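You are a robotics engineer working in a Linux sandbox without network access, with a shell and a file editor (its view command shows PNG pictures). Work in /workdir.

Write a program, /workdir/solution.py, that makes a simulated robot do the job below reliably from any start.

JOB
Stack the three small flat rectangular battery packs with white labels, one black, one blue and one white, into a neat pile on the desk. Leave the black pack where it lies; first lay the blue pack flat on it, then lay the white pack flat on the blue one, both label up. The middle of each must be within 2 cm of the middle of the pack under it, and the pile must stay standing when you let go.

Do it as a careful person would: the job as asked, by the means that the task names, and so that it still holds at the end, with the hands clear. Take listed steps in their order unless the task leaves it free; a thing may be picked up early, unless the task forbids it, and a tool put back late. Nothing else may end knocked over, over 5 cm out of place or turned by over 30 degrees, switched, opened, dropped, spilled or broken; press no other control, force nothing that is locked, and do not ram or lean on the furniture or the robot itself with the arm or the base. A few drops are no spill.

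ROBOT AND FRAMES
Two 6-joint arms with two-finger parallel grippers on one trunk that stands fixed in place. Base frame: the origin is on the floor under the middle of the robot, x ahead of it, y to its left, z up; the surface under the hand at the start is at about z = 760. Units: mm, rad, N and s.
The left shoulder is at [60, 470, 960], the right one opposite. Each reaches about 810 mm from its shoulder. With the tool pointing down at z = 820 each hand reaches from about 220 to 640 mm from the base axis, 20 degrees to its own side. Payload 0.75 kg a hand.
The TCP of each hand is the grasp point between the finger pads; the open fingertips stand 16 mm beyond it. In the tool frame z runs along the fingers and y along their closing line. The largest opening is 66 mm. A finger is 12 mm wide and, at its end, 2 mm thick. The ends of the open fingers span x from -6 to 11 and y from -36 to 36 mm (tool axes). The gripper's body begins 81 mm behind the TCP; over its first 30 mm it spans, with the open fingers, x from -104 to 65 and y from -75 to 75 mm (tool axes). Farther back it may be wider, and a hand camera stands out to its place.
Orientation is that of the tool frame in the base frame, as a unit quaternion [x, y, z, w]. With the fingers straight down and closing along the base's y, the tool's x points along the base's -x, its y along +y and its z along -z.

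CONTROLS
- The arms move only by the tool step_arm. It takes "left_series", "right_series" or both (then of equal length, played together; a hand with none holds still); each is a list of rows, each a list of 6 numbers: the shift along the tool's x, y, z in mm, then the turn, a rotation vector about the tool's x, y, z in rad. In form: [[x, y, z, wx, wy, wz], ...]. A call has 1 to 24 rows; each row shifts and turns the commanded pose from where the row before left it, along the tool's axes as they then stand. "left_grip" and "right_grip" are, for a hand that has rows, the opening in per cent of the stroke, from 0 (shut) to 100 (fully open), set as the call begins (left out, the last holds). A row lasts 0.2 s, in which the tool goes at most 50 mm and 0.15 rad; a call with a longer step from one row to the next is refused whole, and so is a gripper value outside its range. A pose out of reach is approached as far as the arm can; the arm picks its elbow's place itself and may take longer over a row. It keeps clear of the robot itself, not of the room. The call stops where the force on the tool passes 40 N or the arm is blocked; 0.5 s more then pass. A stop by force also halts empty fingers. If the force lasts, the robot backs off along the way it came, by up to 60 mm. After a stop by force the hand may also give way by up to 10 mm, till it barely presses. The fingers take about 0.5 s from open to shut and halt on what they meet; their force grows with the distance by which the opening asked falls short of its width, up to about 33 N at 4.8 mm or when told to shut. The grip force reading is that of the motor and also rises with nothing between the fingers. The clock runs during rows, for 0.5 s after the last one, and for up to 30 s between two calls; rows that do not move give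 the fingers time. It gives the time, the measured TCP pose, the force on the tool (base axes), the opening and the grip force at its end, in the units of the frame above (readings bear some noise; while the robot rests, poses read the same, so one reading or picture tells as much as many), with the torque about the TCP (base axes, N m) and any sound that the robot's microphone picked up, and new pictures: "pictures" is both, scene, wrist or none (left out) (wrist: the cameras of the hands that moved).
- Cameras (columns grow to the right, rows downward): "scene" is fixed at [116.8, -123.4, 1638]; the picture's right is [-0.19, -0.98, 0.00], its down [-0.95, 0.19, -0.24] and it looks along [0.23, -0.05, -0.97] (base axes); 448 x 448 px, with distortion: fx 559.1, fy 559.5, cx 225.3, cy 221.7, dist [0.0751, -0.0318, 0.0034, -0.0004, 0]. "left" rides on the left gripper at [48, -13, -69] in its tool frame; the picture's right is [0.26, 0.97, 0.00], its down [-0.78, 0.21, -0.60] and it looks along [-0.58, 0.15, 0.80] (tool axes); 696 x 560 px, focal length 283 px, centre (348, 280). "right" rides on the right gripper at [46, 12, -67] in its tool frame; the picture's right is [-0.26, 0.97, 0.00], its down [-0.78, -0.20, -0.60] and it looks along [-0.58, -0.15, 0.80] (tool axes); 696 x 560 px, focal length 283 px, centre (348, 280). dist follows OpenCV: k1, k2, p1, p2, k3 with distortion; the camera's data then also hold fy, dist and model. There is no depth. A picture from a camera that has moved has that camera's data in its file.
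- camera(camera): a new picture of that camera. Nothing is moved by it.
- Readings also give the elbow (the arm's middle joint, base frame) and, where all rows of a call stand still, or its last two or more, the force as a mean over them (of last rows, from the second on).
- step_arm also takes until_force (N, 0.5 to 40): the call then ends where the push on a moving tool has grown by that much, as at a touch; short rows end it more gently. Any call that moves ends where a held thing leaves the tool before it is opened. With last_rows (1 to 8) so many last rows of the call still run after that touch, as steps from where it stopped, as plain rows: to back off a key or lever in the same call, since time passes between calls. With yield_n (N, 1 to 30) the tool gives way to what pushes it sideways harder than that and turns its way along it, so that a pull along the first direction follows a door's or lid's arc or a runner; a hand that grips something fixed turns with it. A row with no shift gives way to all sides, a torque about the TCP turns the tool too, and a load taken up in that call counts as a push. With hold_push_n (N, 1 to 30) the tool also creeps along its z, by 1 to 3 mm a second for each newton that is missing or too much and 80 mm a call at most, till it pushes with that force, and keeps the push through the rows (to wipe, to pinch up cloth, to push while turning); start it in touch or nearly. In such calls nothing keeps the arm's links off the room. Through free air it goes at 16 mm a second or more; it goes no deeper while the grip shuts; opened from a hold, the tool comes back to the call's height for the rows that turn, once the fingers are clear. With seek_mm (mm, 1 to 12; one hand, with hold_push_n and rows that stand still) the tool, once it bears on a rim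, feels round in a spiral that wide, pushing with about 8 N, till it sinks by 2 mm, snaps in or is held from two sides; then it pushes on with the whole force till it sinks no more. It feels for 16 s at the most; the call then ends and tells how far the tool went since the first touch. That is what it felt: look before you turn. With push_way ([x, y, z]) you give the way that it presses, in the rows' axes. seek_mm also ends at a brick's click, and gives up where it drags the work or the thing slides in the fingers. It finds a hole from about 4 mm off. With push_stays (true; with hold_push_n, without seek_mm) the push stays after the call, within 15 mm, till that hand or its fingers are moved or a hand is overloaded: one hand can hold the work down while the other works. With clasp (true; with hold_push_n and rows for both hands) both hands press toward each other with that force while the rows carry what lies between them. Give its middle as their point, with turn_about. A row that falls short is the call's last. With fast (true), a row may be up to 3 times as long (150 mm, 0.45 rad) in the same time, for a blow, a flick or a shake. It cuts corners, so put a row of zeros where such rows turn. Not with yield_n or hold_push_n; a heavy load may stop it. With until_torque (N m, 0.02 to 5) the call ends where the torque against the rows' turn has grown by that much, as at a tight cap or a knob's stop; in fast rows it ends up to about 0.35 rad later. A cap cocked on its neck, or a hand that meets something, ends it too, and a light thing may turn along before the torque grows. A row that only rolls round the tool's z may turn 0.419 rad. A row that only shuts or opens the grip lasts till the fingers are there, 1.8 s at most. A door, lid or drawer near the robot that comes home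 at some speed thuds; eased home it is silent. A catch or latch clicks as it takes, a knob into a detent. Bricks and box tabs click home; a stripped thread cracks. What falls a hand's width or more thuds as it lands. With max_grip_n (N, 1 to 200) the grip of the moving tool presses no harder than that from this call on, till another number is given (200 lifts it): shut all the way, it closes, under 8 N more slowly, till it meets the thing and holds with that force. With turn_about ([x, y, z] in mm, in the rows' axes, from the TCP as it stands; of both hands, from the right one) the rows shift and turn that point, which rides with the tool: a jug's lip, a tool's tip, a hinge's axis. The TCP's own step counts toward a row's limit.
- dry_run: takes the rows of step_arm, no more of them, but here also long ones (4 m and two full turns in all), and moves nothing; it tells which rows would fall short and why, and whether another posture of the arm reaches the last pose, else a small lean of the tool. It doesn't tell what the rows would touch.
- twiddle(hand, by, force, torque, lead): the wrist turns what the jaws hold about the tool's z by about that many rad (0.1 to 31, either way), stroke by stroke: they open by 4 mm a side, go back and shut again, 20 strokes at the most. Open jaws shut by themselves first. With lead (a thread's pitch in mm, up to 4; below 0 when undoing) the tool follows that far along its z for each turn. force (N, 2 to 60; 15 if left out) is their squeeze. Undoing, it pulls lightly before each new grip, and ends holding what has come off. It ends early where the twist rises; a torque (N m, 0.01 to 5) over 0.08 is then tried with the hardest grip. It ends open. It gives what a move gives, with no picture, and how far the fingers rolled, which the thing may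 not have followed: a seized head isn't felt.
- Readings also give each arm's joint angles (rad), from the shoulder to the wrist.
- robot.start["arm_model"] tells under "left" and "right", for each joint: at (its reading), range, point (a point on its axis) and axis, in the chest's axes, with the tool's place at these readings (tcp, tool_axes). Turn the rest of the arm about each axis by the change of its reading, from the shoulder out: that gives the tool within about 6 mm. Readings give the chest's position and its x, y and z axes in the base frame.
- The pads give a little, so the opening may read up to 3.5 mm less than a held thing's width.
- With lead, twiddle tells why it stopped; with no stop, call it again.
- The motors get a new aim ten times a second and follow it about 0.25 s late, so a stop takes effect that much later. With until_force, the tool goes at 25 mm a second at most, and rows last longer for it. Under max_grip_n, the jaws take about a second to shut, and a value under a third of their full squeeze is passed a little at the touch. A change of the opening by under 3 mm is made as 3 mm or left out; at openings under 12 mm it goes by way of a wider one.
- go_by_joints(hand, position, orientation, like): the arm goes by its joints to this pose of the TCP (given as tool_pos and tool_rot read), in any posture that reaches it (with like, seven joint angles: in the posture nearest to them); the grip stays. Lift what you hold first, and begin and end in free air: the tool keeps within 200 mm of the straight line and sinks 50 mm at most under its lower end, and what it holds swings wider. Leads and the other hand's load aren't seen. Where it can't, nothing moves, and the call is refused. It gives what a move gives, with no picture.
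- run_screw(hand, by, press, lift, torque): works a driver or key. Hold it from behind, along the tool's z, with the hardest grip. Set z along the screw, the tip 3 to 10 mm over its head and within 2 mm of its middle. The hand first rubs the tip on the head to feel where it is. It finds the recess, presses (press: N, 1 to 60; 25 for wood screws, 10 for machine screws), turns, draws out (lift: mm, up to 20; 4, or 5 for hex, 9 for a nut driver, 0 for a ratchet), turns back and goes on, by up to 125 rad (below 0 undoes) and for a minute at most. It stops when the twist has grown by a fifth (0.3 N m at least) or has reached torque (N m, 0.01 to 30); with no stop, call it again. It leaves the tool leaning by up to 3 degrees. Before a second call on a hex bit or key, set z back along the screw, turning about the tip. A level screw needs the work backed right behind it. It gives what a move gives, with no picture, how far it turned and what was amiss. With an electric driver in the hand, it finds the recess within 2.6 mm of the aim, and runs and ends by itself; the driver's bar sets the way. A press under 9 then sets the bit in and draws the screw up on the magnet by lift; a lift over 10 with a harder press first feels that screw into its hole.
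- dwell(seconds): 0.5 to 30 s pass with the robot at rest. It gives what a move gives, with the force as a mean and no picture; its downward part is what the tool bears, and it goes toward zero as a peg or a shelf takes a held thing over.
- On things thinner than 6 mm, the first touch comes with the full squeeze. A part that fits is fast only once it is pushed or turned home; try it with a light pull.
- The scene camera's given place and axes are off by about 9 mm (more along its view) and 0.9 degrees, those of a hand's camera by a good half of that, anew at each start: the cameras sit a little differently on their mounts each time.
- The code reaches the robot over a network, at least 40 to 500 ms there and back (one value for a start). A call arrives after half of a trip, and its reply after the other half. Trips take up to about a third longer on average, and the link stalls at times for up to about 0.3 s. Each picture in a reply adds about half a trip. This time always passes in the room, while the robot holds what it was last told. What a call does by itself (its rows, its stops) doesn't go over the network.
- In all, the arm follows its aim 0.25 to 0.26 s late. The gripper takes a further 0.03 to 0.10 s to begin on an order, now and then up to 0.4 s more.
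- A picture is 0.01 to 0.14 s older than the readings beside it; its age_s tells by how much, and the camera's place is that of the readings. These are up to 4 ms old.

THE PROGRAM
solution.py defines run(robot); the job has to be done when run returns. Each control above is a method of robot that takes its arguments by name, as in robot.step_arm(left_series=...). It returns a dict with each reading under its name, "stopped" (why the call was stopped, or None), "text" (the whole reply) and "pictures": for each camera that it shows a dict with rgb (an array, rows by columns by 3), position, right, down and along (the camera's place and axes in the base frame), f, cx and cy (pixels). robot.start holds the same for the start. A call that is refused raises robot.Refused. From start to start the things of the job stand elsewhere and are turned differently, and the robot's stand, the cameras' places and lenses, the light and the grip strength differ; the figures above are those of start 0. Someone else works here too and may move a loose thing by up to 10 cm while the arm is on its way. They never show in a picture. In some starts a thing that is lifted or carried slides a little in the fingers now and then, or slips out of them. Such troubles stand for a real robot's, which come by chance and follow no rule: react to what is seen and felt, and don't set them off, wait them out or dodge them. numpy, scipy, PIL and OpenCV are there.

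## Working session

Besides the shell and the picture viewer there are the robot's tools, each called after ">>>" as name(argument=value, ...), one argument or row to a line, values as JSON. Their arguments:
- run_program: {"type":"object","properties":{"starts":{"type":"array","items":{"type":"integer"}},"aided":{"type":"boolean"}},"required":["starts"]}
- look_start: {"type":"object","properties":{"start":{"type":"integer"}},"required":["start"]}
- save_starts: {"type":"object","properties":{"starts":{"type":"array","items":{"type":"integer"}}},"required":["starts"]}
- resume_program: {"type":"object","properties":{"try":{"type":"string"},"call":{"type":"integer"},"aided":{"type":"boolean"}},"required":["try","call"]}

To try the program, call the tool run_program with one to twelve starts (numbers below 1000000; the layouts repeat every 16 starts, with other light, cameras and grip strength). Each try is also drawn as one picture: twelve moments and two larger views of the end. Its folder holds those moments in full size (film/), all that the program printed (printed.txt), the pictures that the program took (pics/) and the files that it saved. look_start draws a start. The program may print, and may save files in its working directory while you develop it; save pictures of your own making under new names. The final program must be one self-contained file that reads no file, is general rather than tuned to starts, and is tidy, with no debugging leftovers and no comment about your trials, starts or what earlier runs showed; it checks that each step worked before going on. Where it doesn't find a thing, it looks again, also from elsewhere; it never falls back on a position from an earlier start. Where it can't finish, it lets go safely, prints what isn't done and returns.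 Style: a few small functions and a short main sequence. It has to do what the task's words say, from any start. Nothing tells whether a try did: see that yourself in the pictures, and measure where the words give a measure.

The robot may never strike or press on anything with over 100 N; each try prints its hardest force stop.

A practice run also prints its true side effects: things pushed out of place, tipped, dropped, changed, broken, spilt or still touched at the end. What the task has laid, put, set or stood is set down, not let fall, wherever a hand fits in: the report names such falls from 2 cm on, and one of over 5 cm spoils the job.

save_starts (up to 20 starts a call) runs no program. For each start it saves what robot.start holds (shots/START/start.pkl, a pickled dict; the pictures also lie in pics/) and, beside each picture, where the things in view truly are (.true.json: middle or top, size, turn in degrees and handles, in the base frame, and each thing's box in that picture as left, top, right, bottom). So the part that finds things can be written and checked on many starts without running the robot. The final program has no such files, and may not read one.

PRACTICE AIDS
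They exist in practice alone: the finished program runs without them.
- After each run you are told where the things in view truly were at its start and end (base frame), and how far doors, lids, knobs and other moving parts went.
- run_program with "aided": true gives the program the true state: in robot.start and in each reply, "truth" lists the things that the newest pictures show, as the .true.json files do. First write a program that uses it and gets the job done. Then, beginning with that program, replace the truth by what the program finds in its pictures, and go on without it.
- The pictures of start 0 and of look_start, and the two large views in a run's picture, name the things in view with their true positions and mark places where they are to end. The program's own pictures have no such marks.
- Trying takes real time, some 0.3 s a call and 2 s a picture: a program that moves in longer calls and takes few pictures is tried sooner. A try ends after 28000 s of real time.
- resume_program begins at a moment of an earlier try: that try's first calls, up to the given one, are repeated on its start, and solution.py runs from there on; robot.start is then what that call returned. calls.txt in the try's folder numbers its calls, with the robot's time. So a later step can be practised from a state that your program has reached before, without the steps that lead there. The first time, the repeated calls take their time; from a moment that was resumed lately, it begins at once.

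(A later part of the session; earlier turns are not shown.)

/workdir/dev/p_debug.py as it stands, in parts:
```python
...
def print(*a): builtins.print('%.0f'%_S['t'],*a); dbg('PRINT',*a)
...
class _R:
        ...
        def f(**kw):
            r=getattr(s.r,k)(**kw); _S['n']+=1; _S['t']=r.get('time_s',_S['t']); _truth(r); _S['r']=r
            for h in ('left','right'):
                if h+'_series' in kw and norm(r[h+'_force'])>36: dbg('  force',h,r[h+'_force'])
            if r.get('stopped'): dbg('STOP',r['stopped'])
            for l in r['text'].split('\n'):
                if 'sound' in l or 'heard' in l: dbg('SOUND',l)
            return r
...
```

```bash
cd /workdir && cat dev/p_arm.py
```

```text
def guesses(picture, camera, name, expected, span):
    """Poses (camera frame) to fit a pack's label from: the expected one, then look-alikes round it."""
    for height in (0, -3, -6):
        yield inv(camera) @ raised(expected, height)
    for height in (0, 12, -12):
        places = likely_places(picture, name, inv(camera) @ raised(flattened(expected), height), span)
        yield from [pack for _, pack in places if colour_of(picture, pack) == name][:6]


def camera_offset(picture, grey, mount):
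    """How far a hand camera sits from its given mount, by the outline of the open fingertips."""
    half = np.array([(-7.9, 39.5, 14), (-5.1, 33.6, 0), (5.1, 33.2, 0), (7.6, 33.2, 14)])
    corners = np.array([half, half[::-1] * (1, -1, 1)])
    ends = np.stack([corners[:, :-1], corners[:, 1:]]).reshape(2, -1, 3)
    ends = (ends - mount[:3, 3]) @ mount[:3, :3]
    points = np.linspace(*ends, 10)[1:-1]
    along = np.diff(project(picture, ends), axis=0)[0]
    outward = along[:, ::-1] * (-1, 1) / norm(along, axis=1)[:, None]
    best = np.zeros(3)
    for step, counts in ((1.5, (11, 11, 18)), (0.3, (6, 6, 10))):
        slope = np.gradient(blur(np.sqrt(grey), 1 + step))
        offsets = best + step * np.array(list(itertools.product(*(range(-n, n + 1) for n in counts))))
        pixels = project(picture, points - offsets[:, None, None]).reshape(len(offsets), -1, 2)
        down, right = (cv2.remap(s, pixels, None, cv2.INTER_LINEAR).reshape(len(offsets), 8, -1) for s in slope)
        contrast = (right * outward[:, 0] + down * outward[:, 1]).mean((1, 2))
        best = offsets[contrast.argmax()]
    return best


# ---------------------------------------------------------------- the arms

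class Arm:
    """One arm with its camera. Its joints trail their command, so each is led by a learnt amount."""

    JOINTS = [0, 1, 3, 4, 5, 6]
    TIPS = pose((0, 0, 16), (0, np.pi, 0))      # the hand in the tool's frame

    def __init__(self, robot, side):
        self.robot, self.side, start = robot, side, robot.start
        model, chest = start["arm_model"][side], np.array(start["chest position"])
        self.zero, self.points, self.axes = (np.array(model[key])[self.JOINTS] for key in ("at", "point", "axis"))
        self.points += chest
        self.tool = pose(chest + model["tcp"], Rotation.from_matrix(np.transpose(model["tool_axes"])).as_matrix())
        self.shoulder = self.points[1]
        self.level = np.eye(3)                  # turns the hand as it is read into the hand as it is
        self.read(start)
        self.command, self.back, self.forth = self.joints, np.zeros(6), np.zeros(6)
        self.mount = self.given_mount = inv(self.hand) @ camera_pose(start["pictures"][side])
        self.fingers = start["pictures"][side]["rgb"].mean(2, dtype=np.float32)
        self.home = pose((280, np.sign(self.shoulder[1]) * 420, DESK + 200))
        self.adrift = True                      # the commanded pose is only roughly known
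        self.other = None
        self.load = None                        # the name of the pack in the hand
        self.source = self.seat = self.held = None      # its pose on the desk; in the hand at first and now

    def read(self, reply):
        turn = Rotation.from_quat(reply[self.side + "_tool_rot"]).as_matrix()
        tool = pose(reply[self.side + "_tool_pos"], turn)
        self.joints = self.solve(tool, np.array(reply[self.side + "_joint angles"])[self.JOINTS])
        self.reading, self.width = tool @ self.TIPS, reply[self.side + "_width"]

    @property
    def hand(self):
        return pose(self.reading[:3, 3], self.level @ self.reading[:3, :3])

    def forward(self, joints):
        """The tool's pose and Jacobian at these joint angles."""
        frame, axes, points = np.eye(4), [], []
        for axis, point, angle in zip(self.axes, self.points, joints - self.zero):
            axes.append(frame[:3, :3] @ axis)
            points.append(frame[:3, :3] @ point + frame[:3, 3])
            frame = frame @ pose(point, axis * angle) @ pose(-point)
        frame = frame @ self.tool
        return frame, np.hstack([np.cross(axes, frame[:3, 3] - points), axes]).T

    def solve(self, tool, joints):
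        """The joint angles near the given ones that put the tool at this pose."""
        for _ in range(20):
            frame, jacobian = self.forward(joints)
            step = np.linalg.solve(jacobian, np.r_[tool[:3, 3] - frame[:3, 3], rotvec(tool[:3, :3] @ frame[:3, :3].T)])
            joints = joints + step * 0.3 / max(0.3, np.abs(step).max())
            if np.abs(step).max() < 1e-6:
                break
        return joints

    def overreach(self, hand):
        """By how much this pose is too far out from the shoulder; below 0 if it is within reach."""
        wrist = hand[:3, 3] + 216 * self.level.T @ hand[:3, 2] - self.shoulder
        return norm(wrist[:2]) - np.sqrt(REACH ** 2 - wrist[2] ** 2)

    def cramp(self, hand):
        """By how much this pose is too near the trunk; below 0 if it is clear."""
        return TRUNK - (hand[:3, 3] + 130 * self.level.T @ hand[:3, 2])[0]

    def bearing(self, hand):
        return np.arctan2(*(hand[:2, 3] - self.shoulder[:2])[::-1])

    def roll(self, hand):
        return (yaw_of(hand) - self.bearing(hand) + np.pi) % (2 * np.pi) - np.pi

    def strain(self, hand):
        """How awkward this pose is for the arm; infinite if the arm can't take it."""
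        beyond = max(self.overreach(hand), self.cramp(hand))
        if beyond > -10 or abs(self.roll(hand)) > 2.8:
            return np.inf
        return abs(self.roll(hand)) + max(0, beyond + 30) / 2

    def line(self, goal, stride, share=1):
        """Joint angles along a share of the straight line to the goal, eased and kept within reach."""
        start, path = self.hand, [self.joints]
        shift = goal[:3, 3] - start[:3, 3]
        turn = self.roll(goal) + self.bearing(goal) - self.roll(start) - self.bearing(start)
        lean = rotvec(start[:3, :3].T @ rot((0, 0, -turn)) @ goal[:3, :3])
        count = 3 + int(1.6 * share * max(norm(shift), 220 * abs(turn), 400 * norm(lean)) / stride)
        for part in share * (1 - np.cos(np.linspace(0, np.pi, count + 1)[1:])) / 2:
            hand = pose(start[:3, 3] + part * shift, rot((0, 0, part * turn)) @ start[:3, :3] @ rot(part * lean))
            place = hand[:3, 3] - rot((0, 0, self.bearing(hand)))[:, 0] * max(0, self.overreach(hand))
            place[0] += max(0, self.cramp(hand))
            path.append(self.solve(pose(place, self.level.T @ hand[:3, :3]) @ inv(self.TIPS), path[-1]))
        return path

    def play(self, commands, **options):
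        """Send the arm through these commanded joint angles."""
        rows, here = [], self.forward(self.command)[0]
        for command in commands:
            whole = inv(here) @ self.forward(command)[0]
            parts = 1 + int(max(norm(whole[:3, 3]) / 45, norm(rotvec(whole[:3, :3])) / 0.14))
            for joints in np.linspace(self.command, command, parts + 1)[1:]:
                there = self.forward(joints)[0]
                step, here = inv(here) @ there, there
                rows.append([*step[:3, 3].tolist(), *rotvec(step[:3, :3]).tolist()])
            self.command = command
        rows.append([0] * 6)
        for first in range(0, len(rows), 24):
            reply = self.robot.step_arm(**{self.side + "_series": rows[first:first + 24]}, **options)
            self.read(reply)
            if reply["stopped"]:
                self.command, self.adrift = self.joints, True
                raise Trouble(f"the {self.side} arm was stopped: {reply['stopped']}")
        return reply

    def follow(self, path, learn=True):
        """Move through these joint angles; in free air, learn from it how far the joints trail."""
        lead, commands = self.command - self.joints, []
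        for step, joints in zip(np.diff(path, axis=0), path[1:]):
            moving = np.abs(step) > 0.002 / len(path)
            lead = np.where(moving, np.where(step > 0, self.forth, self.back), lead)
            commands.append(joints + lead)
        self.play(commands)
        if learn:
            lead, moved = self.command - self.joints, self.joints - path[0]
            self.forth = np.where((moved > 0.004) & (step > 0), lead, np.maximum(self.forth, lead))
            self.back = np.where((moved < -0.004) & (step < 0), lead, np.minimum(self.back, lead))

    def move(self, goal, stride=30, share=1):
        self.follow(self.line(goal, stride, share))

    def grip(self, opening):
        self.play([self.command] * 4, **{self.side + "_grip": 100 * min(1, opening / OPENING)})

    def travel(self, goal):
        """Go up, across and down to the goal with an empty hand."""
        for frame in (self.hand, goal):
            if frame[2, 3] < TRAVEL - 20:
                self.move(raised(frame, TRAVEL - frame[2, 3]))
        self.move(goal)

    def park(self):
        """Withdraw to the side, and set the commanded pose anew there."""
        if apart(self.hand, self.home) > 30 or self.adrift:
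            self.travel(self.home)
            self.grip(OPENING)
            tool = self.forward(self.joints)[0]
            reply = self.robot.go_by_joints(
                hand=self.side, position=tool[:3, 3].tolist(), like=np.insert(self.joints, 2, 0).tolist(),
                orientation=Rotation.from_matrix(tool[:3, :3]).as_quat().tolist())
            self.command, self.adrift = self.joints, False
            self.read(reply)

    def hover(self, goal):
        """Come to a pose high over the desk, and try the joints' play there."""
        self.other.park()
        self.travel(goal)
        if self.width < OPENING - 2:
            self.grip(OPENING)
        for way in (-1, 1):
            self.follow(np.linspace(self.joints, self.joints + way * np.array([2, 3, -4, 4, 4, 4]) / 100, 7))

    def snap(self):
        """A picture from the hand's camera, and that camera's pose."""
        picture = self.play([], pictures="wrist")["pictures"][self.side]
        if self.width > OPENING - 2:
            self.fingers = np.maximum(self.fingers, picture["rgb"].mean(2, dtype=np.float32))
            self.mount = self.given_mount @ pose(camera_offset(picture, self.fingers, self.given_mount))
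        return picture, self.hand @ self.mount

    def sight(self, name, guess, span):
        """The pose of the named pack, at the guess or within a square round it; None if it isn't seen."""
        picture, camera = self.snap()
        for start in guesses(picture, camera, name, guess, span):
            match, pack = fit_print(picture, start)
            tracked = norm(pack[:3, 3]) < 150 and norm((camera @ pack - guess)[:3, 3]) < 7.5
            if match > 0.7 and norm(pack[:3, 3] - start[:3, 3]) < 40 and (tracked or colour_of(picture, pack) == name):
                return camera @ pack
        return None

    def level_on(self, pack):
        """Correct the hand's tilt by a pack that lies flat; returns the pack's corrected pose."""
        in_hand, level = inv(self.hand) @ pack, rot(np.cross(pack[:3, 2], (0, 0, 1))) @ self.level
        if tilt_of(level) < 8:
            self.level = level
        return self.hand @ in_hand
```

```bash
cd /workdir && cat dev/p_task.py; cat dev/p_debug.py; cat dev/mk.sh; cat dev/exp4.py
```

```text
class Cell:
    """The two arms, and what is known of the desk."""

    def __init__(self, robot):
        self.robot, self.arms = robot, [Arm(robot, "left"), Arm(robot, "right")]
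        self.arms[0].other, self.arms[1].other = self.arms[::-1]
        self.packs = {}         # where each lying pack was last seen
        self.tried = []         # arms and grasps that did not get the present step done
        self.scene = None

    def survey(self):
        """Take a picture of the desk without the arms in it; returns it and the camera's pose."""
        for arm in self.arms:
            arm.park()
        picture = self.robot.camera(camera="scene")["pictures"]["scene"]
        self.scene = picture, camera_pose(picture)
        return self.scene

    def nearest(self, place):
        return min(self.arms, key=lambda arm: arm.overreach(place))


# ---------------------------------------------------------------- finding things

def places_to_look(cell, name):
    """Where the pack was last seen; then where the scene camera shows its like; then all over the desk."""
    if name in cell.packs:
        yield cell.packs[name]
    picture, camera = cell.survey()
    likely = []
    for score, pack in likely_places(picture, name, inv(camera) @ pose((420, 0, DESK + THICK)), 900):
        place = camera @ pack
        near = place[0, 3] > 170 and cell.nearest(place).overreach(place) < 100
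        if near and len(likely) < 25 and colour_of(picture, pack) == name:
            likely.append((score + fit_print(picture, pack)[0], place))
    ranked = [place for _, place in sorted(likely, key=lambda item: -item[0])]
    yield from [place for i, place in enumerate(ranked) if all(apart(place, p) > 40 for p in ranked[:i])][:3]
    for y, x in itertools.product((80, 200, 320, -80, -200, -320), (280, 420)):
        yield pose((x, y, DESK + THICK))


def look_over(cell, place):
    """Bring the nearer hand's camera over a place; returns that arm."""
    arm = cell.nearest(place)
    arm.hover(pose((*place[:2, 3], TRAVEL), (0, 0, arm.bearing(place))))
    return arm


def find(cell, name):
    """Note the pose of a pack, made sure of by reading its label with a hand camera."""
    for place in places_to_look(cell, name):
        arm = look_over(cell, place)
        pack = arm.sight(name, place, 300)
        if pack is not None:
            cell.packs[name] = pack
            arm.move(pose((*pack[:2, 3], DESK + 80), (0, 0, arm.bearing(pack))), 20)
            see(cell, arm, name, 240)
            cell.packs[name] = arm.level_on(cell.packs[name])
            return
    raise Trouble(f"the {name} pack is nowhere to be seen")


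def clutter(cell, spot):
    """How unfit a spot is to lay a pack on, by how it differs from the bare desk round the packs."""
    picture, camera = cell.scene
    image = blur(np.log(picture["rgb"] + np.float32(10)), 1.5)
    here, *others = (plane_view(picture, image, inv(camera) @ pose((*place[:2, 3], DESK)), (110, 110), 0.25)
                     for place in (spot, *cell.packs.values()))
    odd = np.percentile(np.abs(here - np.median(others, axis=(0, 1, 2))).max(2), 97)
    return 150 * odd + 2 * max(0, 95 - min(apart(spot, pack) for pack in cell.packs.values()))


def see(cell, arm, name, span=140):
    """Look at a lying pack again and note its pose; returns how far that is from the last one."""
    before = cell.packs[name]
    pack = arm.sight(name, before, span)
    if pack is None:
        raise Trouble(f"the {name} pack is not where it was expected")
    cell.packs[name] = pack
    return apart(before, pack)


def see_held(arm):
    """The pose of the pack in the hand, as the camera shows it now."""
    pack = arm.sight(arm.load, arm.hand @ arm.held, 100)
    if pack is None or arm.width < WIDTH - 6:
        raise Trouble(f"the {arm.load} pack does not sit in the {arm.side} hand as it should")
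    arm.held = inv(arm.hand) @ pack
    return arm.held


# ---------------------------------------------------------------- planning

def span_of(grasp):
    """The size of the pack between the fingers."""
    return WIDTH if abs(grasp[1, 1]) > 0.7 else LENGTH


def fingers_fit(hand, span, other):
    """Whether the fingers, opened for this span, come down clear of another pack."""
    tips = [(x, way * (span / 2 + y), 0, 1) for x in (-6, 6) for y in (2, 12) for way in (-1, 1)]
    x, y, z, _ = inv(other) @ hand @ np.transpose(tips)
    return not np.any((abs(x) < LENGTH / 2 + 2) & (abs(y) < WIDTH / 2 + 2) & (z < -2))


def beside(arm, end, grasp):
    """A place near the end pose, from over which the camera sees past the held pack to the lower one."""
    hand = raised(end, CLEARANCE) @ grasp
    eye, past = (hand @ arm.mount)[:3, 3], (hand @ pose((-12, 48 * np.sign(arm.given_mount[1, 3]), -20)))[:3, 3]
    seen = eye + (past - eye) * (end[2, 3] - THICK - eye[2]) / (past[2] - eye[2])
    return pose((*(end[:2, 3] - seen[:2]), 0)) @ end


def plan(cell, name, target):
    """The easiest way for one arm to bring a pack to the target: cost, arm, grasp and turn at the end."""
    pack, ways = flattened(cell.packs[name]), []
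    others = [other for key, other in cell.packs.items() if key != name]
    margin = 3 if any(apart(pack, other) < 24 for other in others) else 1
    for arm, quarter, lean, flip in itertools.product(cell.arms, range(4), range(-24, 25, 6), (0, np.pi)):
        depth = THICK - margin - 5 * abs(np.sin(np.radians(lean)))
        grasp = pose((0, 0, -depth), (0, 0, quarter * np.pi / 2)) @ pose(turn=(0, np.radians(lean), 0))
        turn = pose(turn=(0, 0, flip))
        start, end = pack @ grasp, target @ turn
        cost = abs(lean) + 14 * (quarter % 2) + flip + arm.strain(start) + arm.strain(end @ grasp)
        cost += min(15, arm.strain(beside(arm, end, grasp) @ grasp) / 4)
        cost += 60 * sum(not fingers_fit(start, span_of(grasp), other) for other in others)
        cost += 8 * sum(other is arm and grasp[:2, 1] @ old[:2, 1] > 0.7 for other, old in cell.tried)
        ways.append((cost, arm, grasp, turn))
    return min(ways, key=lambda way: way[0])


def choose(cell, name, target):
    """The arm, grasp and turn to try next."""
    cost, arm, grasp, turn = plan(cell, name, target)
    if cost == np.inf:
        raise Trouble(f"no arm can bring the {name} pack to its place")
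    cell.tried.append((arm, grasp))
    return arm, grasp, turn


# ---------------------------------------------------------------- moving a pack

def steer(arm, look, slack):
    """Move the hand to the goal that look() sees, again and again till it is there."""
    for attempt in range(7):
        goal = look()
        shift, turn = (inv(flattened(goal)) @ arm.hand)[:3, 3], rotvec((inv(goal) @ arm.hand)[:3, :3])
        if np.all(abs(shift) < np.multiply(slack, 1 + attempt / 5)) and norm(turn) < 0.05:
            return
        arm.move(goal, 12)
    raise Trouble(f"the {arm.side} hand does not get to its place")


def approach(cell, arm, name, grasp):
    """Bring the open hand by eye to just over its grasp on a lying pack."""
    def goal(height):
        return flattened(cell.packs[name]) @ grasp @ pose((0, 0, height))

    arm.hover(goal(TRAVEL - DESK))
    for span, next_height in ((300, 65), (240, 30), (140, None)):
        see(cell, arm, name, span)
        if span < 300:
            cell.packs[name] = arm.level_on(cell.packs[name])
        if abs(arm.roll(goal(0))) > 2.95 or max(arm.overreach(goal(0)), arm.cramp(goal(0))) > 0:
            raise Trouble(f"the {name} pack lies otherwise than was planned for")
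        if next_height:
            arm.move(goal(next_height), 20)


def pick(cell, arm, name, grasp):
    """From just over a pack, grasp it and lift it just over the others."""
    def goal(height):
        if see(cell, arm, name) > 8:
            raise Trouble(f"the {name} pack has moved")
        return flattened(cell.packs[name]) @ grasp @ pose((0, 0, height))

    arm.grip(span_of(grasp) + 20)
    steer(arm, lambda: goal(13), (4, 2, 3))
    steer(arm, lambda: goal(0), (4, 2.5, 0.7))
    arm.load, arm.source = name, cell.packs.pop(name)
    arm.held = inv(arm.hand) @ arm.source
    arm.grip(0)
    if abs(arm.width + 1 - span_of(grasp)) > 4:
        raise Trouble(f"the fingers did not close squarely on the {name} pack")
    arm.seat = see_held(arm)
    arm.move(carried(cell, arm, arm.source), 8)


def carried(cell, arm, place):
    """The hand's pose that holds its pack over this place, just clear of the other packs."""
    top = max([place[2, 3] - THICK, DESK + THICK] + [pack[2, 3] for pack in cell.packs.values()])
    return raised(flattened(place), top + THICK + CLEARANCE - place[2, 3]) @ inv(arm.held)


def carry(cell, arm, grasp, place):
    """Carry the held pack over a place in stages; grasp it afresh whenever it has slid in the fingers."""
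    stages = None
    for _ in range(30):
        if see_held(arm)[2, 3] < arm.seat[2, 3] - 2:
            regrasp(cell, arm, grasp, place)
            stages = None
        elif stages == 1:
            return
        else:
            stages = 1 + apart(arm.hand @ arm.held, place) // STAGE
            arm.move(carried(cell, arm, place), 15, 1 / stages)
    raise Trouble(f"the {arm.load} pack does not get to its place")


def regrasp(cell, arm, grasp, place):
    """Lay the held pack on the nearest bare spot along its way, and pick it up again."""
    name, here = arm.load, arm.hand @ arm.held
    spots = [pose((*xy, arm.source[2, 3]), (0, 0, yaw_of(here)))
             for xy in np.linspace(arm.source[:2, 3], place[:2, 3], 40)]
    spot = min(spots, key=lambda spot: (spot is not spots[0]) * clutter(cell, spot) + apart(spot, here) / 3)
    lay_on_desk(cell, arm, spot)
    pick(cell, arm, name, grasp)


def bring_down(cell, arm, end, gap):
    """Bring the held pack by eye to a small gap over the end pose."""
    arm.move(carried(cell, arm, end), 15)
    steer(arm, lambda: raised(end, gap + 7) @ inv(see_held(arm)), (3, 2, 3))
    steer(arm, lambda: raised(end, gap) @ inv(see_held(arm)), (2.5, 1.5, 1.3))


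def touch_down(arm, depth):
    """Lower the hand till it bears on something, by depth at most."""
    start = arm.hand
    for sunk in np.arange(2.5, depth, 2.5):
        arm.follow(arm.line(raised(start, -sunk), 12), learn=False)
        if arm.hand[2, 3] - (start[2, 3] - sunk) > 3:
            break


def release(cell, arm):
    """Open the fingers and rise from the pack."""
    arm.grip(arm.width + 20)
    cell.packs[arm.load], arm.load = flattened(arm.hand @ arm.held), None
    arm.move(raised(arm.hand, 35), 8)


def lay_on_desk(cell, arm, spot):
    """Lay the held pack on the desk at this spot, and look at it there."""
    name = arm.load
    bring_down(cell, arm, raised(spot, min(arm.source[2, 3], DESK + THICK + 5) - spot[2, 3]), 7)
    touch_down(arm, 18)
    release(cell, arm)
    see(cell, arm, name)


def put_aside(cell, name):
    """Lay a pack on a bare spot from which either arm can take it."""
    def drawback(spot):
        return clutter(cell, spot) + max(0, 30 + max(arm.overreach(spot) for arm in cell.arms))

    cell.survey()
    spot = min((pose((x, y, DESK + THICK), (0, 0, yaw_of(cell.packs[name])))
                for x in range(270, 450, 10) for y in range(-120, 121, 10)), key=drawback)
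    arm, grasp, turn = choose(cell, name, spot)
    approach(cell, arm, name, grasp)
    pick(cell, arm, name, grasp)
    carry(cell, arm, grasp, spot @ turn)
    lay_on_desk(cell, arm, spot @ turn)
    cell.tried.clear()


def stack(cell, upper, lower):
    """Lay the upper pack on the lower one, and check that it lies there flat and in the middle."""
    def target():
        return raised(flattened(cell.packs[lower]), THICK)

    find(cell, upper)
    if lower in cell.packs and apart(cell.packs[upper], cell.packs[lower]) < 45:
        put_aside(cell, upper)
    find(cell, lower)
    if plan(cell, upper, target())[0] > 40:
        put_aside(cell, upper)
    arm, grasp, turn = choose(cell, upper, target())
    approach(cell, arm, lower, turn @ grasp)
    approach(cell, arm, upper, grasp)
    pick(cell, arm, upper, grasp)
    end = target() @ turn
    carry(cell, arm, grasp, beside(arm, end, grasp))
    if see(cell, arm, lower) > 7:
        end = target() @ turn
    bring_down(cell, arm, end, 4)
    release(cell, arm)
    see(cell, arm, upper)
    error = inv(end) @ cell.packs[upper]
    if np.any(abs(error[:3, 3]) > (8, 5, 3)) or tilt_of(error) > 5:
        raise Trouble(f"the {upper} pack does not lie squarely on the {lower} one")
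    cell.tried.clear()


def let_go(cell, arm):
    """Put back what the hand still holds, and take the hand away."""
    if arm.load and arm.width > 5:
        arm.move(carried(cell, arm, arm.source), 15)
        arm.move(raised(flattened(arm.source), 6) @ inv(arm.held), 8)
        touch_down(arm, 11)
        release(cell, arm)
    elif arm.load:
        cell.packs[arm.load], arm.load = pose((*arm.hand[:2, 3], DESK + THICK)), None
    arm.park()


def withdraw(cell):
    for arm in cell.arms:
        for _ in range(3):
            try:
                let_go(cell, arm)
                break
            except (Trouble, cell.robot.Refused) as trouble:
                print(f"Withdrawing again, since {trouble}.")


def run(robot):
    cell, to_do = Cell(robot), list(zip(PILE[1:], PILE))
    for _ in range(ATTEMPTS):
        try:
            while to_do:
                stack(cell, *to_do[0])
                del to_do[0]
        except (Trouble, robot.Refused) as trouble:
            print(f"Trying again, since {trouble}.")
        withdraw(cell)
        if not to_do:
            print("The pile stands: black, blue, white.")
            return
    for upper, lower in to_do:
        print(f"Not done: the {upper} pack is not laid on the {lower} one.")


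# ================= development only
np.set_printoptions(precision=1,suppress=True,linewidth=220)
import builtins, time as _time
_S={'t':0,'n':0,'truth':{}}
_log=open('trace.txt','w')
def dbg(*a): builtins.print('%6.1f c%3d'%(_S['t'],_S['n']),*a,file=_log,flush=True)
def print(*a): builtins.print('%.0f'%_S['t'],*a); dbg('PRINT',*a)
def _truth(r):
    for o in r.get('truth') or []:
        if 'cell pack' in o['name'] and 'goal' not in o['name']: _S['truth'][o['name'].split()[0]]=o
class _R:
    def __init__(s,r): s.r=r; s.start=r.start; s.Refused=r.Refused; _truth(r.start)
    def __getattr__(s,k):
        def f(**kw):
            r=getattr(s.r,k)(**kw); _S['n']+=1; _S['t']=r.get('time_s',_S['t']); _truth(r); _S['r']=r
            for h in ('left','right'):
                if h+'_series' in kw and norm(r[h+'_force'])>36: dbg('  force',h,r[h+'_force'])
            if r.get('stopped'): dbg('STOP',r['stopped'])
            for l in r['text'].split('\n'):
                if 'sound' in l or 'heard' in l: dbg('SOUND',l)
            return r
        return f
_fit=fit_print
def fit_print(p,k):
    m,q=_fit(p,k); _S['m']=m; _S['fits']=_S.get('fits',0)+1; return m,q
_sight=Arm.sight
def _s(self,name,guess,span):
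    _S['fits']=0; P=_sight(self,name,guess,span); o=_S['truth'].get(name)
    if P is None: dbg('  sight',self.side[0],name,'NONE fits',_S['fits'],'truth',o and o['centre']); return P
    dbg('  sight',self.side[0],name,'m%.2f n%d'%(_S['m'],_S['fits']),P[:3,3],'yaw%.1f tilt%.1f'%(np.degrees(yaw_of(P)),tilt_of(P)),'inhand',(inv(self.hand)@P)[:3,3],'w',self.width,
        *(('-true',P[:3,3]-o['centre']-[0,0,5],'%.1f'%((np.degrees(yaw_of(P))-o['yaw']+180)%360-180)) if o else ()),'E',np.degrees(rotvec(self.level))[:2])
    return P
Arm.sight=_s
_move=Arm.move
def _m(self,goal,stride=30,share=1):
    a=self.hand; _move(self,goal,stride,share); dbg('  move',self.side[0],goal[:3,3],'by',goal[:3,3]-a[:3,3],'err',self.hand[:3,3]-goal[:3,3],'%.1fdeg'%np.degrees(norm(rotvec(goal[:3,:3].T@self.hand[:3,:3]))),'over %.0f'%self.overreach(goal))
Arm.move=_m
_grip=Arm.grip
def _g(self,o): a=self.hand; _grip(self,o); dbg('  grip',self.side[0],'%.0f'%o,self.width,'z %.1f'%a[2,3],self.hand[:3,3]-a[:3,3],'cam',(inv(self.given_mount)@self.mount)[:3,3])
Arm.grip=_g
_plan=plan
def plan(cell,name,target):
    c,a,g,t=_plan(cell,name,target); dbg('PLAN',name,'cost %.1f'%c,a.side,'yaw %.0f lean %.0f'%(np.degrees(yaw_of(g)),np.degrees(np.arcsin(-g[2,0]))),'flip',t[0,0]<0,'target',target[:3,3]); return c,a,g,t
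def _wrap(n):
    f=globals()[n]
    def g(*a):
        dbg(n.upper(),*[x for x in a if isinstance(x,(str,float,int))]); r=f(*a)
        if n=='stack': dbg('STACKED',a[1],a[0].packs[a[1]][:3,3],'on',a[0].packs[a[2]][:3,3])
        return r
    globals()[n]=g
for _n in ('find','approach','pick','bring_down','touch_down','release','put_aside','stack','withdraw','carry','regrasp'): _wrap(_n)
_run=run
def run(robot): _run(_R(robot))
ATTEMPTS=4
_follow=Arm.follow
_jl=open('joints.txt','w')
def _f(self,path,learn=True):
    c0=self.command; _follow(self,path,learn); I=lambda v:' '.join('%4d'%round(1000*x) for x in v)
    builtins.print('%6.1f'%_S['t'],self.side[0],'want',I(path[-1]-path[0]),'| got',I(self.joints-path[0]),'| lead0',I(c0-path[0]),'| lead',I(self.command-self.joints),'| back',I(self.back),'| forth',I(self.forth),'| q',I(self.joints),'F',_S['r'][self.side+'_force'],file=_jl,flush=True)
Arm.follow=_f
cd /workdir
cat dev/p_head.py dev/p_vision.py dev/p_arm.py dev/p_task.py > dev/final.py
if [ "$1" = final ]; then cp dev/final.py solution.py; else cat dev/final.py dev/p_debug.py > solution.py; fi
python3 -m py_compile solution.py && wc -l dev/final.py

def run(robot):
    robot=_R(robot); cell=Cell(robot)
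    for a in cell.arms: a.park()
    for arm in cell.arms:
      sg=np.sign(arm.shoulder[1]); u=np.array([.77,-.64*sg,0]); b=np.arctan2(u[1],u[0])
      def at(r,z=905): p=arm.shoulder+r*u; return pose((p[0],p[1],z),(0,0,b))
      out=[]
      for rows in (3,5,8,12):
        for r0,r1,z in ((450,490,905),(490,530,905),(520,560,905),(560,520,905),(530,570,820)):
            try:
                if arm.adrift or apart(arm.hand,arm.home)<30: arm.park(); arm.hover(at(450))
                arm.move(at(r0,z-15),6); arm.move(at(r0,z),6)
            except Trouble as t: out.append('pre'); continue
            try:
                arm.move(at(r1,z),1.6*40/(rows-3+.5)); out.append('%d:%d>%d ok%.0f'%(rows,r0,r1,norm(_S['r'][arm.side+'_force'])))
            except Trouble as t: s=str(t); out.append('%d:%d>%d STOP %s %s'%(rows,r0,r1,s[s.index('row'):][:6],s[s.index('limit at')+9:][:3]))
      builtins.print(arm.side,' | '.join(out)); arm.park()
```

View /workdir/runs/017_start10/film.png

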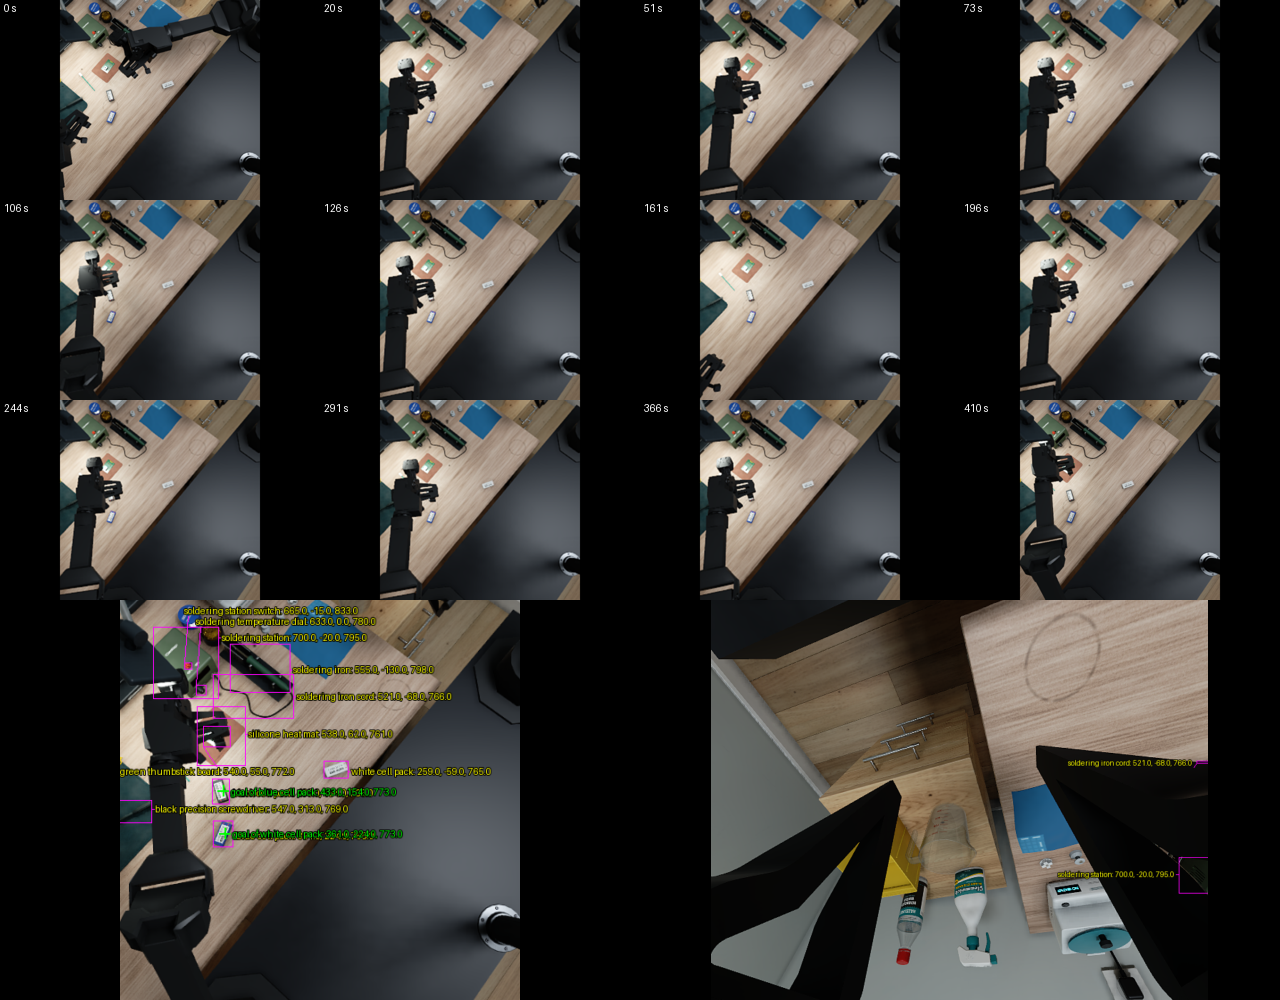

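```bash
cd /workdir && head -60 runs/017_start10/trace.txt | cut -c1-220; ls runs/017_start10/film; cat shots/10/pics/*scene*.true.json | python3 -c "
import json,sys
d=json.load(sys.stdin)
for o in (d if isinstance(d,list) else d.get('things',d)): print(o)
"
```

```text
   2.8 c  1   move l [280. 420. 960.] by [-76.6  95.5  15.9] err [ 1.3 -1.8 -1.9] 0.3deg over -307
   4.6 c  2   grip l 66 66.0 z 958.1 [-0.3  0.7 -0. ] cam [0. 0. 0.]
  12.6 c  5   move r [ 280. -420.  960.] by [ -73.1 -413.9   22.9] err [ 1.7  0.7 -2.2] 0.8deg over -307
  14.4 c  6   grip r 66 66.0 z 957.8 [-0.5 -0.4 -0.2] cam [0. 0. 0.]
  20.1 c  8   move l [406.4 181.9 905. ] by [ 125.6 -237.   -53. ] err [-3.8  3.  -5.2] 0.9deg over -101
  27.3 c 11   move l [406.4 181.9 890. ] by [ 4.2 -6.2  1.9] err [ 0.1  1.6 -1.2] 0.3deg over -106
  29.8 c 12   move l [406.4 181.9 905. ] by [-0.1 -1.6 16.2] err [-0.2 -0.3 -0.8] 0.3deg over -101
  31.5 c 13   move l [437.2 156.3 905. ] by [ 31.  -25.3   0.8] err [-1.4 -0.1  0.3] 0.4deg over -61
  34.1 c 14   move l [437.2 156.3 890. ] by [  1.4   0.1 -15.3] err [ 0.4  0.8 -0.2] 0.3deg over -66
  36.6 c 15   move l [437.2 156.3 905. ] by [-0.4 -0.8 15.2] err [ 0.5 -0.4 -3.1] 0.2deg over -61
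  38.1 c 16 STOP stopped in row 4 (left hand): the force on the tool passed its limit at 54 N (the readings are from after the stop); the commanded pose is now the measured one
  43.2 c 17   move l [280. 420. 960.] by [-164.2  275.6   50.5] err [9.2 4.1 4.2] 3.4deg over -307
  45.0 c 18   grip l 66 66.0 z 964.2 [-0.4  0.1 -0.2] cam [0. 0. 0.]
  50.5 c 20   move l [406.4 181.9 905. ] by [ 117.9 -242.2  -58.7] err [-14.7  -5.2   0.6] 3.6deg over -101
  60.7 c 23 STOP stopped in row 24 (left hand): the force on the tool passed its limit at 40 N (the readings are from after the stop); the commanded pose is now the measured one
  65.8 c 24   move l [280. 420. 960.] by [-174.4  278.    69.2] err [ 0.3 -0.4  7. ] 2.8deg over -307
  67.6 c 25   grip l 66 66.0 z 967.0 [-0.4  0.5 -0.2] cam [0. 0. 0.]
  73.1 c 27   move l [406.4 181.9 905. ] by [ 126.8 -238.3  -62. ] err [-2.1  3.3 -2.1] 1.6deg over -101
  82.8 c 30 STOP stopped in row 22 (left hand): the force on the tool passed its limit at 47 N (the readings are from after the stop); the commanded pose is now the measured one
  87.9 c 31   move l [280. 420. 960.] by [-172.4  277.4   68.7] err [-0.5 -0.9  2.2] 3.0deg over -307
  89.9 c 32   grip l 66 66.0 z 962.2 [-0.5  0.1 -0.2] cam [0. 0. 0.]
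  95.5 c 34   move l [406.4 181.9 905. ] by [ 127.9 -237.7  -56.7] err [-4.3  4.6 -1.8] 2.6deg over -101
 109.0 c 38   move l [468.  130.7 805. ] by [ 62.5 -51.3 -90.6] err [-1.  -1.4 -0.4] 0.4deg over -41
 111.6 c 39   move l [468.  130.7 820. ] by [ 1.   1.4 15.4] err [-1.2  1.2 -7.1] 0.9deg over -39
 113.3 c 40   move l [498.8 105.1 820. ] by [ 32.  -26.8   7.1] err [-1.8  1.5 -2.6] 0.4deg over 1
 123.2 c 42   move l [406.4 181.9 890. ] by [-90.6  75.3  72.6] err [1.5 0.1 1.9] 0.5deg over -106
 125.5 c 43   move l [406.4 181.9 905. ] by [-1.5 -0.1 13.1] err [ 1.5 -1.2  4.4] 0.7deg over -101
 127.6 c 44   move l [437.2 156.3 905. ] by [ 29.3 -24.4  -4.4] err [-0.2 -0.8 -0.2] 0.3deg over -61
 129.9 c 45   move l [437.2 156.3 890. ] by [  0.2   0.8 -14.8] err [-1.  -0.1 -0.7] 0.3deg over -66
 132.3 c 46   move l [437.2 156.3 905. ] by [ 1.   0.1 15.7] err [-0.7 -0.1 -0.9] 0.6deg over -61
 134.0 c 47 STOP stopped in row 5 (left hand): the force on the tool passed its limit at 48 N (the readings are from after the stop); the commanded pose is now the measured one
 139.1 c 48   move l [280. 420. 960.] by [-166.7  273.9   53.9] err [5.3 1.8 3.6] 3.7deg over -307
 140.9 c 49   grip l 66 66.0 z 963.6 [-0.3  0.2 -0.2] cam [0. 0. 0.]
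 146.5 c 51   move l [406.4 181.9 905. ] by [ 121.6 -240.   -58.3] err [-11.1  -0.1  -0.4] 3.3deg over -101
 156.2 c 54 STOP stopped in row 22 (left hand): the force on the tool passed its limit at 40 N (the readings are from after the stop); the commanded pose is now the measured one
 161.3 c 55   move l [280. 420. 960.] by [-174.6  278.2   70.5] err [-1.9 -2.   7.7] 2.6deg over -307
 163.2 c 56   grip l 66 66.0 z 967.7 [-0.3  0.1 -0.2] cam [0. 0. 0.]
 168.8 c 58   move l [406.4 181.9 905. ] by [ 128.8 -236.3  -62.4] err [ 0.3  2.6 -4.2] 1.4deg over -101
 178.6 c 61 STOP stopped in row 21 (left hand): the force on the tool passed its limit at 47 N (the readings are from after the stop); the commanded pose is now the measured one
 183.8 c 62   move l [280. 420. 960.] by [-174.9  276.3   71.6] err [ 2.8  0.1 11.7] 2.7deg over -307
 185.6 c 63   grip l 66 66.0 z 971.7 [-0.4  0.2 -0.2] cam [0. 0. 0.]
 191.2 c 65   move l [406.4 181.9 905. ] by [ 124.5 -238.6  -66.3] err [-1.2 -1.1  0.5] 1.2deg over -101
 204.6 c 69   move l [468.  130.7 805. ] by [ 67.7 -51.9 -85.5] err [-0.7 -0.4 -0.9] 0.1deg over -41
 207.1 c 70   move l [468.  130.7 820. ] by [ 0.7  0.4 15.9] err [-0.9  0.4 -6.7] 0.7deg over -39
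 209.2 c 71   move l [498.8 105.1 820. ] by [ 31.7 -26.    6.7] err [-1.9  3.5 -2.8] 0.5deg over 1
 218.9 c 73   move l [406.4 181.9 890. ] by [-90.5  73.3  72.8] err [-0.4  1.   2.7] 0.5deg over -106
 221.2 c 74   move l [406.4 181.9 905. ] by [ 0.4 -1.  12.3] err [ 2.4 -1.9  2.3] 0.6deg over -101
 223.9 c 75   move l [437.2 156.3 905. ] by [ 28.4 -23.7  -2.3] err [-1.4  0.4 -0.9] 0.1deg over -61
 226.2 c 76   move l [437.2 156.3 890. ] by [  1.4  -0.4 -14.1] err [-0.7 -0.5 -1. ] 0.1deg over -66
 228.7 c 77   move l [437.2 156.3 905. ] by [ 0.7  0.5 16. ] err [1.2 0.1 1.3] 0.1deg over -61
 230.8 c 78 STOP stopped in row 6 (left hand): the force on the tool passed its limit at 59 N (the readings are from after the stop); the commanded pose is now the measured one
 235.9 c 79   move l [280. 420. 960.] by [-166.3  276.7   56.4] err [14.8  7.4  6.5] 4.1deg over -307
 237.8 c 80   grip l 66 66.0 z 966.5 [-0.5  0.1 -0.3] cam [0. 0. 0.]
 243.5 c 82   move l [406.4 181.9 905. ] by [ 112.8 -245.6  -60.7] err [-18.3  -9.4  -1.3] 4.7deg over -101
 253.9 c 85 STOP stopped in row 24 (left hand): the force on the tool passed its limit at 40 N (the readings are from after the stop); the commanded pose is now the measured one
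 259.1 c 86   move l [280. 420. 960.] by [-172.9  280.3   70.6] err [ 0.9 -1.   6.7] 3.2deg over -307
 260.9 c 87   grip l 66 66.0 z 966.7 [-0.4  0.2 -0.2] cam [0. 0. 0.]
 266.5 c 89   move l [406.4 181.9 905. ] by [ 126.6 -237.4  -61.3] err [-1.4  5.1 -4.6] 2.0deg over -101
 276.4 c 92 STOP stopped in row 22 (left hand): the force on the tool passed its limit at 50 N (the readings are from after the stop); the commanded pose is now the measured one
 281.5 c 93   move l [280. 420. 960.] by [-170.7  279.6   70.2] err [7.9 4.6 3.4] 3.2deg over -307
00_0s.png
01_20s.png
02_51s.png
03_73s.png
04_106s.png
05_126s.png
06_161s.png
07_196s.png
08_244s.png
09_291s.png
10_366s.png
11_410s.png
{'name': 'blue cell pack', 'centre': [361.0, 224.0, 765.0], 'size': [54.0, 24.0, 10.0], 'yaw': -70.0, 'tilt': 0, 'foot_top_z': [760.0, 770.0], 'box': [104, 247, 126, 276]}
{'name': 'black cell pack', 'centre': [433.0, 154.0, 765.0], 'size': [54.0, 24.0, 10.0], 'yaw': 149.0, 'tilt': 0, 'foot_top_z': [760.0, 770.0], 'box': [103, 200, 122, 228]}
{'name': 'white cell pack', 'centre': [259.0, -59.0, 765.0], 'size': [54.0, 24.0, 10.0], 'yaw': -120.0, 'tilt': 0, 'foot_top_z': [760.0, 770.0], 'box': [228, 180, 255, 199]}
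{'name': 'soldering iron cord', 'centre': [521.0, -68.0, 766.0], 'corners': [[640.0, -50.0, 773.0], [640.0, -50.0, 773.0], [465.0, -68.0, 762.0], [452.0, -128.0, 789.0]], 'top_z': 798.0, 'box': [104, 83, 188, 126]}
{'name': 'black precision screwdriver', 'centre': [547.0, 313.0, 769.0], 'size': [12.0, 12.0, 132.0], 'yaw': 161.0, 'tilt': 90, 'foot_top_z': [761.0, 777.0], 'box': [-1, 216, 52, 249]}
{'name': 'soldering iron', 'centre': [555.0, -130.0, 798.0], 'size': [20.0, 20.0, 185.0], 'yaw': 90.0, 'tilt': 90, 'foot_top_z': [785.0, 811.0], 'box': [123, 49, 157, 75]}
{'name': 'green thumbstick board', 'centre': [540.0, 55.0, 772.0], 'size': [60.0, 40.0, 21.0], 'yaw': -85.0, 'tilt': 0, 'foot_top_z': [762.0, 783.0], 'box': [91, 132, 123, 164]}
{'name': 'silicone heat mat', 'centre': [538.0, 62.0, 761.0], 'size': [120.0, 100.0, 2.0], 'yaw': -88.0, 'tilt': 0, 'foot_top_z': [760.0, 762.0], 'box': [70, 118, 137, 185]}
{'name': 'grey-faced rumble motor', 'centre': [589.0, 368.0, 772.0], 'size': [24.0, 24.0, 20.0], 'yaw': -86.0, 'tilt': 37, 'foot_top_z': [757.0, 787.0]}
{'name': 'red battery lead', 'centre': [614.0, 362.0, 794.0], 'corners': [[628.0, 352.0, 798.0], [605.0, 370.0, 780.0], [605.0, 366.0, 791.0], [628.0, 352.0, 798.0]], 'top_z': 801.0}
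{'name': 'soldering iron stand', 'centre': [573.0, -130.0, 782.0], 'size': [60.0, 195.0, 45.0], 'yaw': -90.0, 'tilt': 0, 'foot_top_z': [760.0, 805.0], 'box': [111, 39, 163, 77]}
{'name': 'pouch battery', 'centre': [597.0, 395.0, 773.0], 'size': [52.0, 22.0, 5.0], 'yaw': -62.0, 'tilt': 48, 'foot_top_z': [763.0, 783.0]}
{'name': 'work mat', 'centre': [603.0, 397.0, 761.0], 'size': [299.0, 250.0, 3.0], 'yaw': -90.0, 'tilt': 0, 'foot_top_z': [760.0, 763.0], 'box': [-1, 180, 62, 282]}
{'name': 'soldering temperature dial', 'centre': [633.0, 0.0, 780.0], 'handles': [[631.0, 0.0, 780.0]], 'moves': 'turns', 'axis': [1.0, 0.0, 0.0], 'pivot': [640.0, 0.0, 780.0], 'now': 130.0, 'shut_open': [0.0, 250.0], 'box': [85, 95, 96, 106]}
{'name': 'silver-faced rumble motor', 'centre': [611.0, 419.0, 772.0], 'size': [24.0, 24.0, 20.0], 'yaw': -94.0, 'tilt': 37, 'foot_top_z': [757.0, 787.0]}
{'name': 'soldering station switch', 'centre': [665.0, -15.0, 833.0], 'handles': [[665.0, -15.0, 835.0]], 'moves': 'slides', 'axis': [0.0, -1.0, 0.0], 'now': 0.0, 'shut_open': [0.0, 10.0], 'box': [72, 70, 80, 77]}
```

```bash
cd /workdir && python3 -c "
from PIL import Image
ims=[Image.open('runs/017_start10/film/'+f).convert('RGB') for f in ('06_161s.png','05_126s.png','04_106s.png','11_410s.png')]
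print([i.size for i in ims])
W=sum(i.size[0] for i in ims[:2]); H=ims[0].size[1]*2
o=Image.new('RGB',(W,H))
for k,i in enumerate(ims): o.paste(i,((k%2)*ims[0].size[0],(k//2)*ims[0].size[1]))
o=o.resize((int(W*1.4),int(H*1.4)),Image.LANCZOS)
o.save('/tmp/f.png')
"; sed -n 1,22p runs/017_start10/calls.txt | cut -c1-400; sed -n 1,14p runs/017_start10/joints.txt | cut -c1-330
```

```text
[(640, 400), (640, 400), (640, 400), (640, 400)]
1 2.8 s step_arm
2 4.6 s step_arm
3 5.7 s go_by_joints
4 11.3 s step_arm
5 12.6 s step_arm
6 14.4 s step_arm
7 15.6 s go_by_joints
8 20.1 s step_arm
9 22.4 s step_arm
10 24.6 s step_arm
11 27.3 s step_arm
12 29.8 s step_arm
13 31.5 s step_arm
14 34.1 s step_arm
15 36.6 s step_arm
16 38.1 s step_arm
17 43.2 s step_arm
18 45.0 s step_arm
19 46.0 s go_by_joints
20 50.5 s step_arm
21 52.9 s step_arm
22 55.2 s step_arm
   2.8 l want -233 -370  307    0   55 -233 | got -226 -359  304   -1   50 -229 | lead0    0    0    0    0    0    0 | lead   -7  -11    2    1    5   -4 | back   -7  -11    0    0    0   -4 | forth    0    0    2    1    5    0 | q  230 -390 2253   -1 1284  225 F [11.2, -3.7, 2.1]
  12.6 r want -784 -1179 1532    0 -369 -780 | got -796 -1170 1533   15 -378 -796 | lead0    0    0    0    0    0    0 | lead   12  -10    0  -15    9   17 | back   12  -10    0  -15    0   17 | forth   12    0    0  -15    9   17 | q  211 -391 2255   15 1280  206 F [11.7, 3.9, 0.7]
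  20.1 l want  466  771 -738    1  -38 -224 | got  465  773 -721    3  -39 -225 | lead0   -2    0   -1    2    0   -2 | lead    1   -1  -16    0    6   -2 | back   -7  -11  -16    0    0   -2 | forth    1   -1    2    1    6    0 | q  693  381 1533    2 1245   -2 F [-13.9, 10.4, -3.3]
  22.4 l want  -20  -30   40  -40  -40  -40 | got  -25   -2   39  -36  -35  -40 | lead0    1   -1  -16    0    6   -2 | lead   -2  -39    3   -4   -5   -3 | back   -2  -39  -16   -4   -5   -3 | forth    1   -1    3    1    6    0 | q  668  379 1573  -34 1210  -42 F [14.1, -12.0, -1.6]
  24.6 l want   20   30  -40   40   40   40 | got   19   31  -44   37   44   39 | lead0   -2  -39    3   -4   -5   -3 | lead    1   -3  -12    4    2    1 | back   -2  -39  -12   -4   -5   -3 | forth    1   -3    3    4    2    1 | q  687  410 1528    3 1254   -2 F [-12.2, 11.2, -1.3]
  27.3 l want    6  -14   15   -3  -51    1 | got    5  -14   20   -7  -54    4 | lead0    1   -3  -12    4    2    1 | lead    2  -39   -2    0   -2   -2 | back   -2  -39  -12    0   -2   -3 | forth    2   -3   -2    4    2    1 | q  692  396 1548   -4 1200    1 F [14.8, -11.6, -0.4]
  29.8 l want    1  -17  -31    4   46   -2 | got    3  -18  -26    1   40    3 | lead0    2  -39   -2    0   -2   -2 | lead    0  -38  -17    7    8   -8 | back   -2  -38  -17    0   -2   -8 | forth    2   -3   -2    7    8    1 | q  696  378 1522   -3 1240    5 F [2.7, -0.3, -7.5]
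  31.5 l want   -2  136 -225    3   92   -5 | got   -3  135 -225    9   97   -8 | lead0    0  -38  -17    7    8   -8 | lead   -2   -2  -16    1    3   -5 | back   -2  -38  -16    0   -2   -5 | forth    2   -2   -2    1    3    1 | q  693  513 1297    6 1337   -3 F [-15.8, 12.0, -3.0]
  34.1 l want    1   15   28   -6  -47    3 | got   -1   17   24   -7  -41   -1 | lead0   -2   -2  -16    1    3   -5 | lead    0   -5    2    0   -7    4 | back   -2  -38  -16    0   -7   -5 | forth    2   -5    2    1    3    4 | q  692  531 1321    0 1295   -5 F [3.2, -2.4, 6.7]
  36.6 l want    1  -17  -24    1   36    4 | got    2  -10  -25   -1   33    6 | lead0    0   -5    2    0   -7    4 | lead    2  -45  -16    2    7    2 | back   -2  -45  -16    0   -7   -5 | forth    2   -5    2    2    7    2 | q  694  521 1296   -1 1328    2 F [0.0, 0.7, -8.2]
  43.2 l want -479 -982 1087   -2 -132  187 | got -525 -995 1084   21 -166  111 | lead0    0    0    0    0    0    0 | lead   44  -31    5  -23   40   71 | back   44  -31  -16  -23   -7   -5 | forth   44   -5    5    2   40   71 | q  177 -415 2252   23 1255  145 F [11.6, -3.1, 1.6]
  50.5 l want  517  795 -737  -24   -9 -146 | got  557  793 -735  -46   25 -148 | lead0   -1    1   -2    0    1   -1 | lead    3   -3  -17    0    6   -4 | back    3  -31  -17    0   -7   -4 | forth    3   -3    5    2    6   71 | q  734  377 1519  -22 1280   -3 F [-11.7, 11.8, -2.2]
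  52.9 l want  -20  -30   40  -40  -40  -40 | got  -12  -20   43  -41  -45  -37 | lead0    3   -3  -17    0    6   -4 | lead   -5  -41    2    0   -3   -6 | back   -5  -41  -17    0   -3   -6 | forth    3   -3    2    2    6   71 | q  722  357 1562  -63 1236  -40 F [13.9, -13.4, -0.3]
  55.2 l want   20   30  -40   40   40   40 | got   19   32  -41   43   38  108 | lead0   -5  -41    2    0   -3   -6 | lead    4   -4  -16   -1    8    4 | back   -5  -41  -16   -1   -3   -6 | forth    4   -4    2   -1    8    4 | q  741  389 1521  -20 1274   68 F [-12.3, 11.5, -3.1]
```

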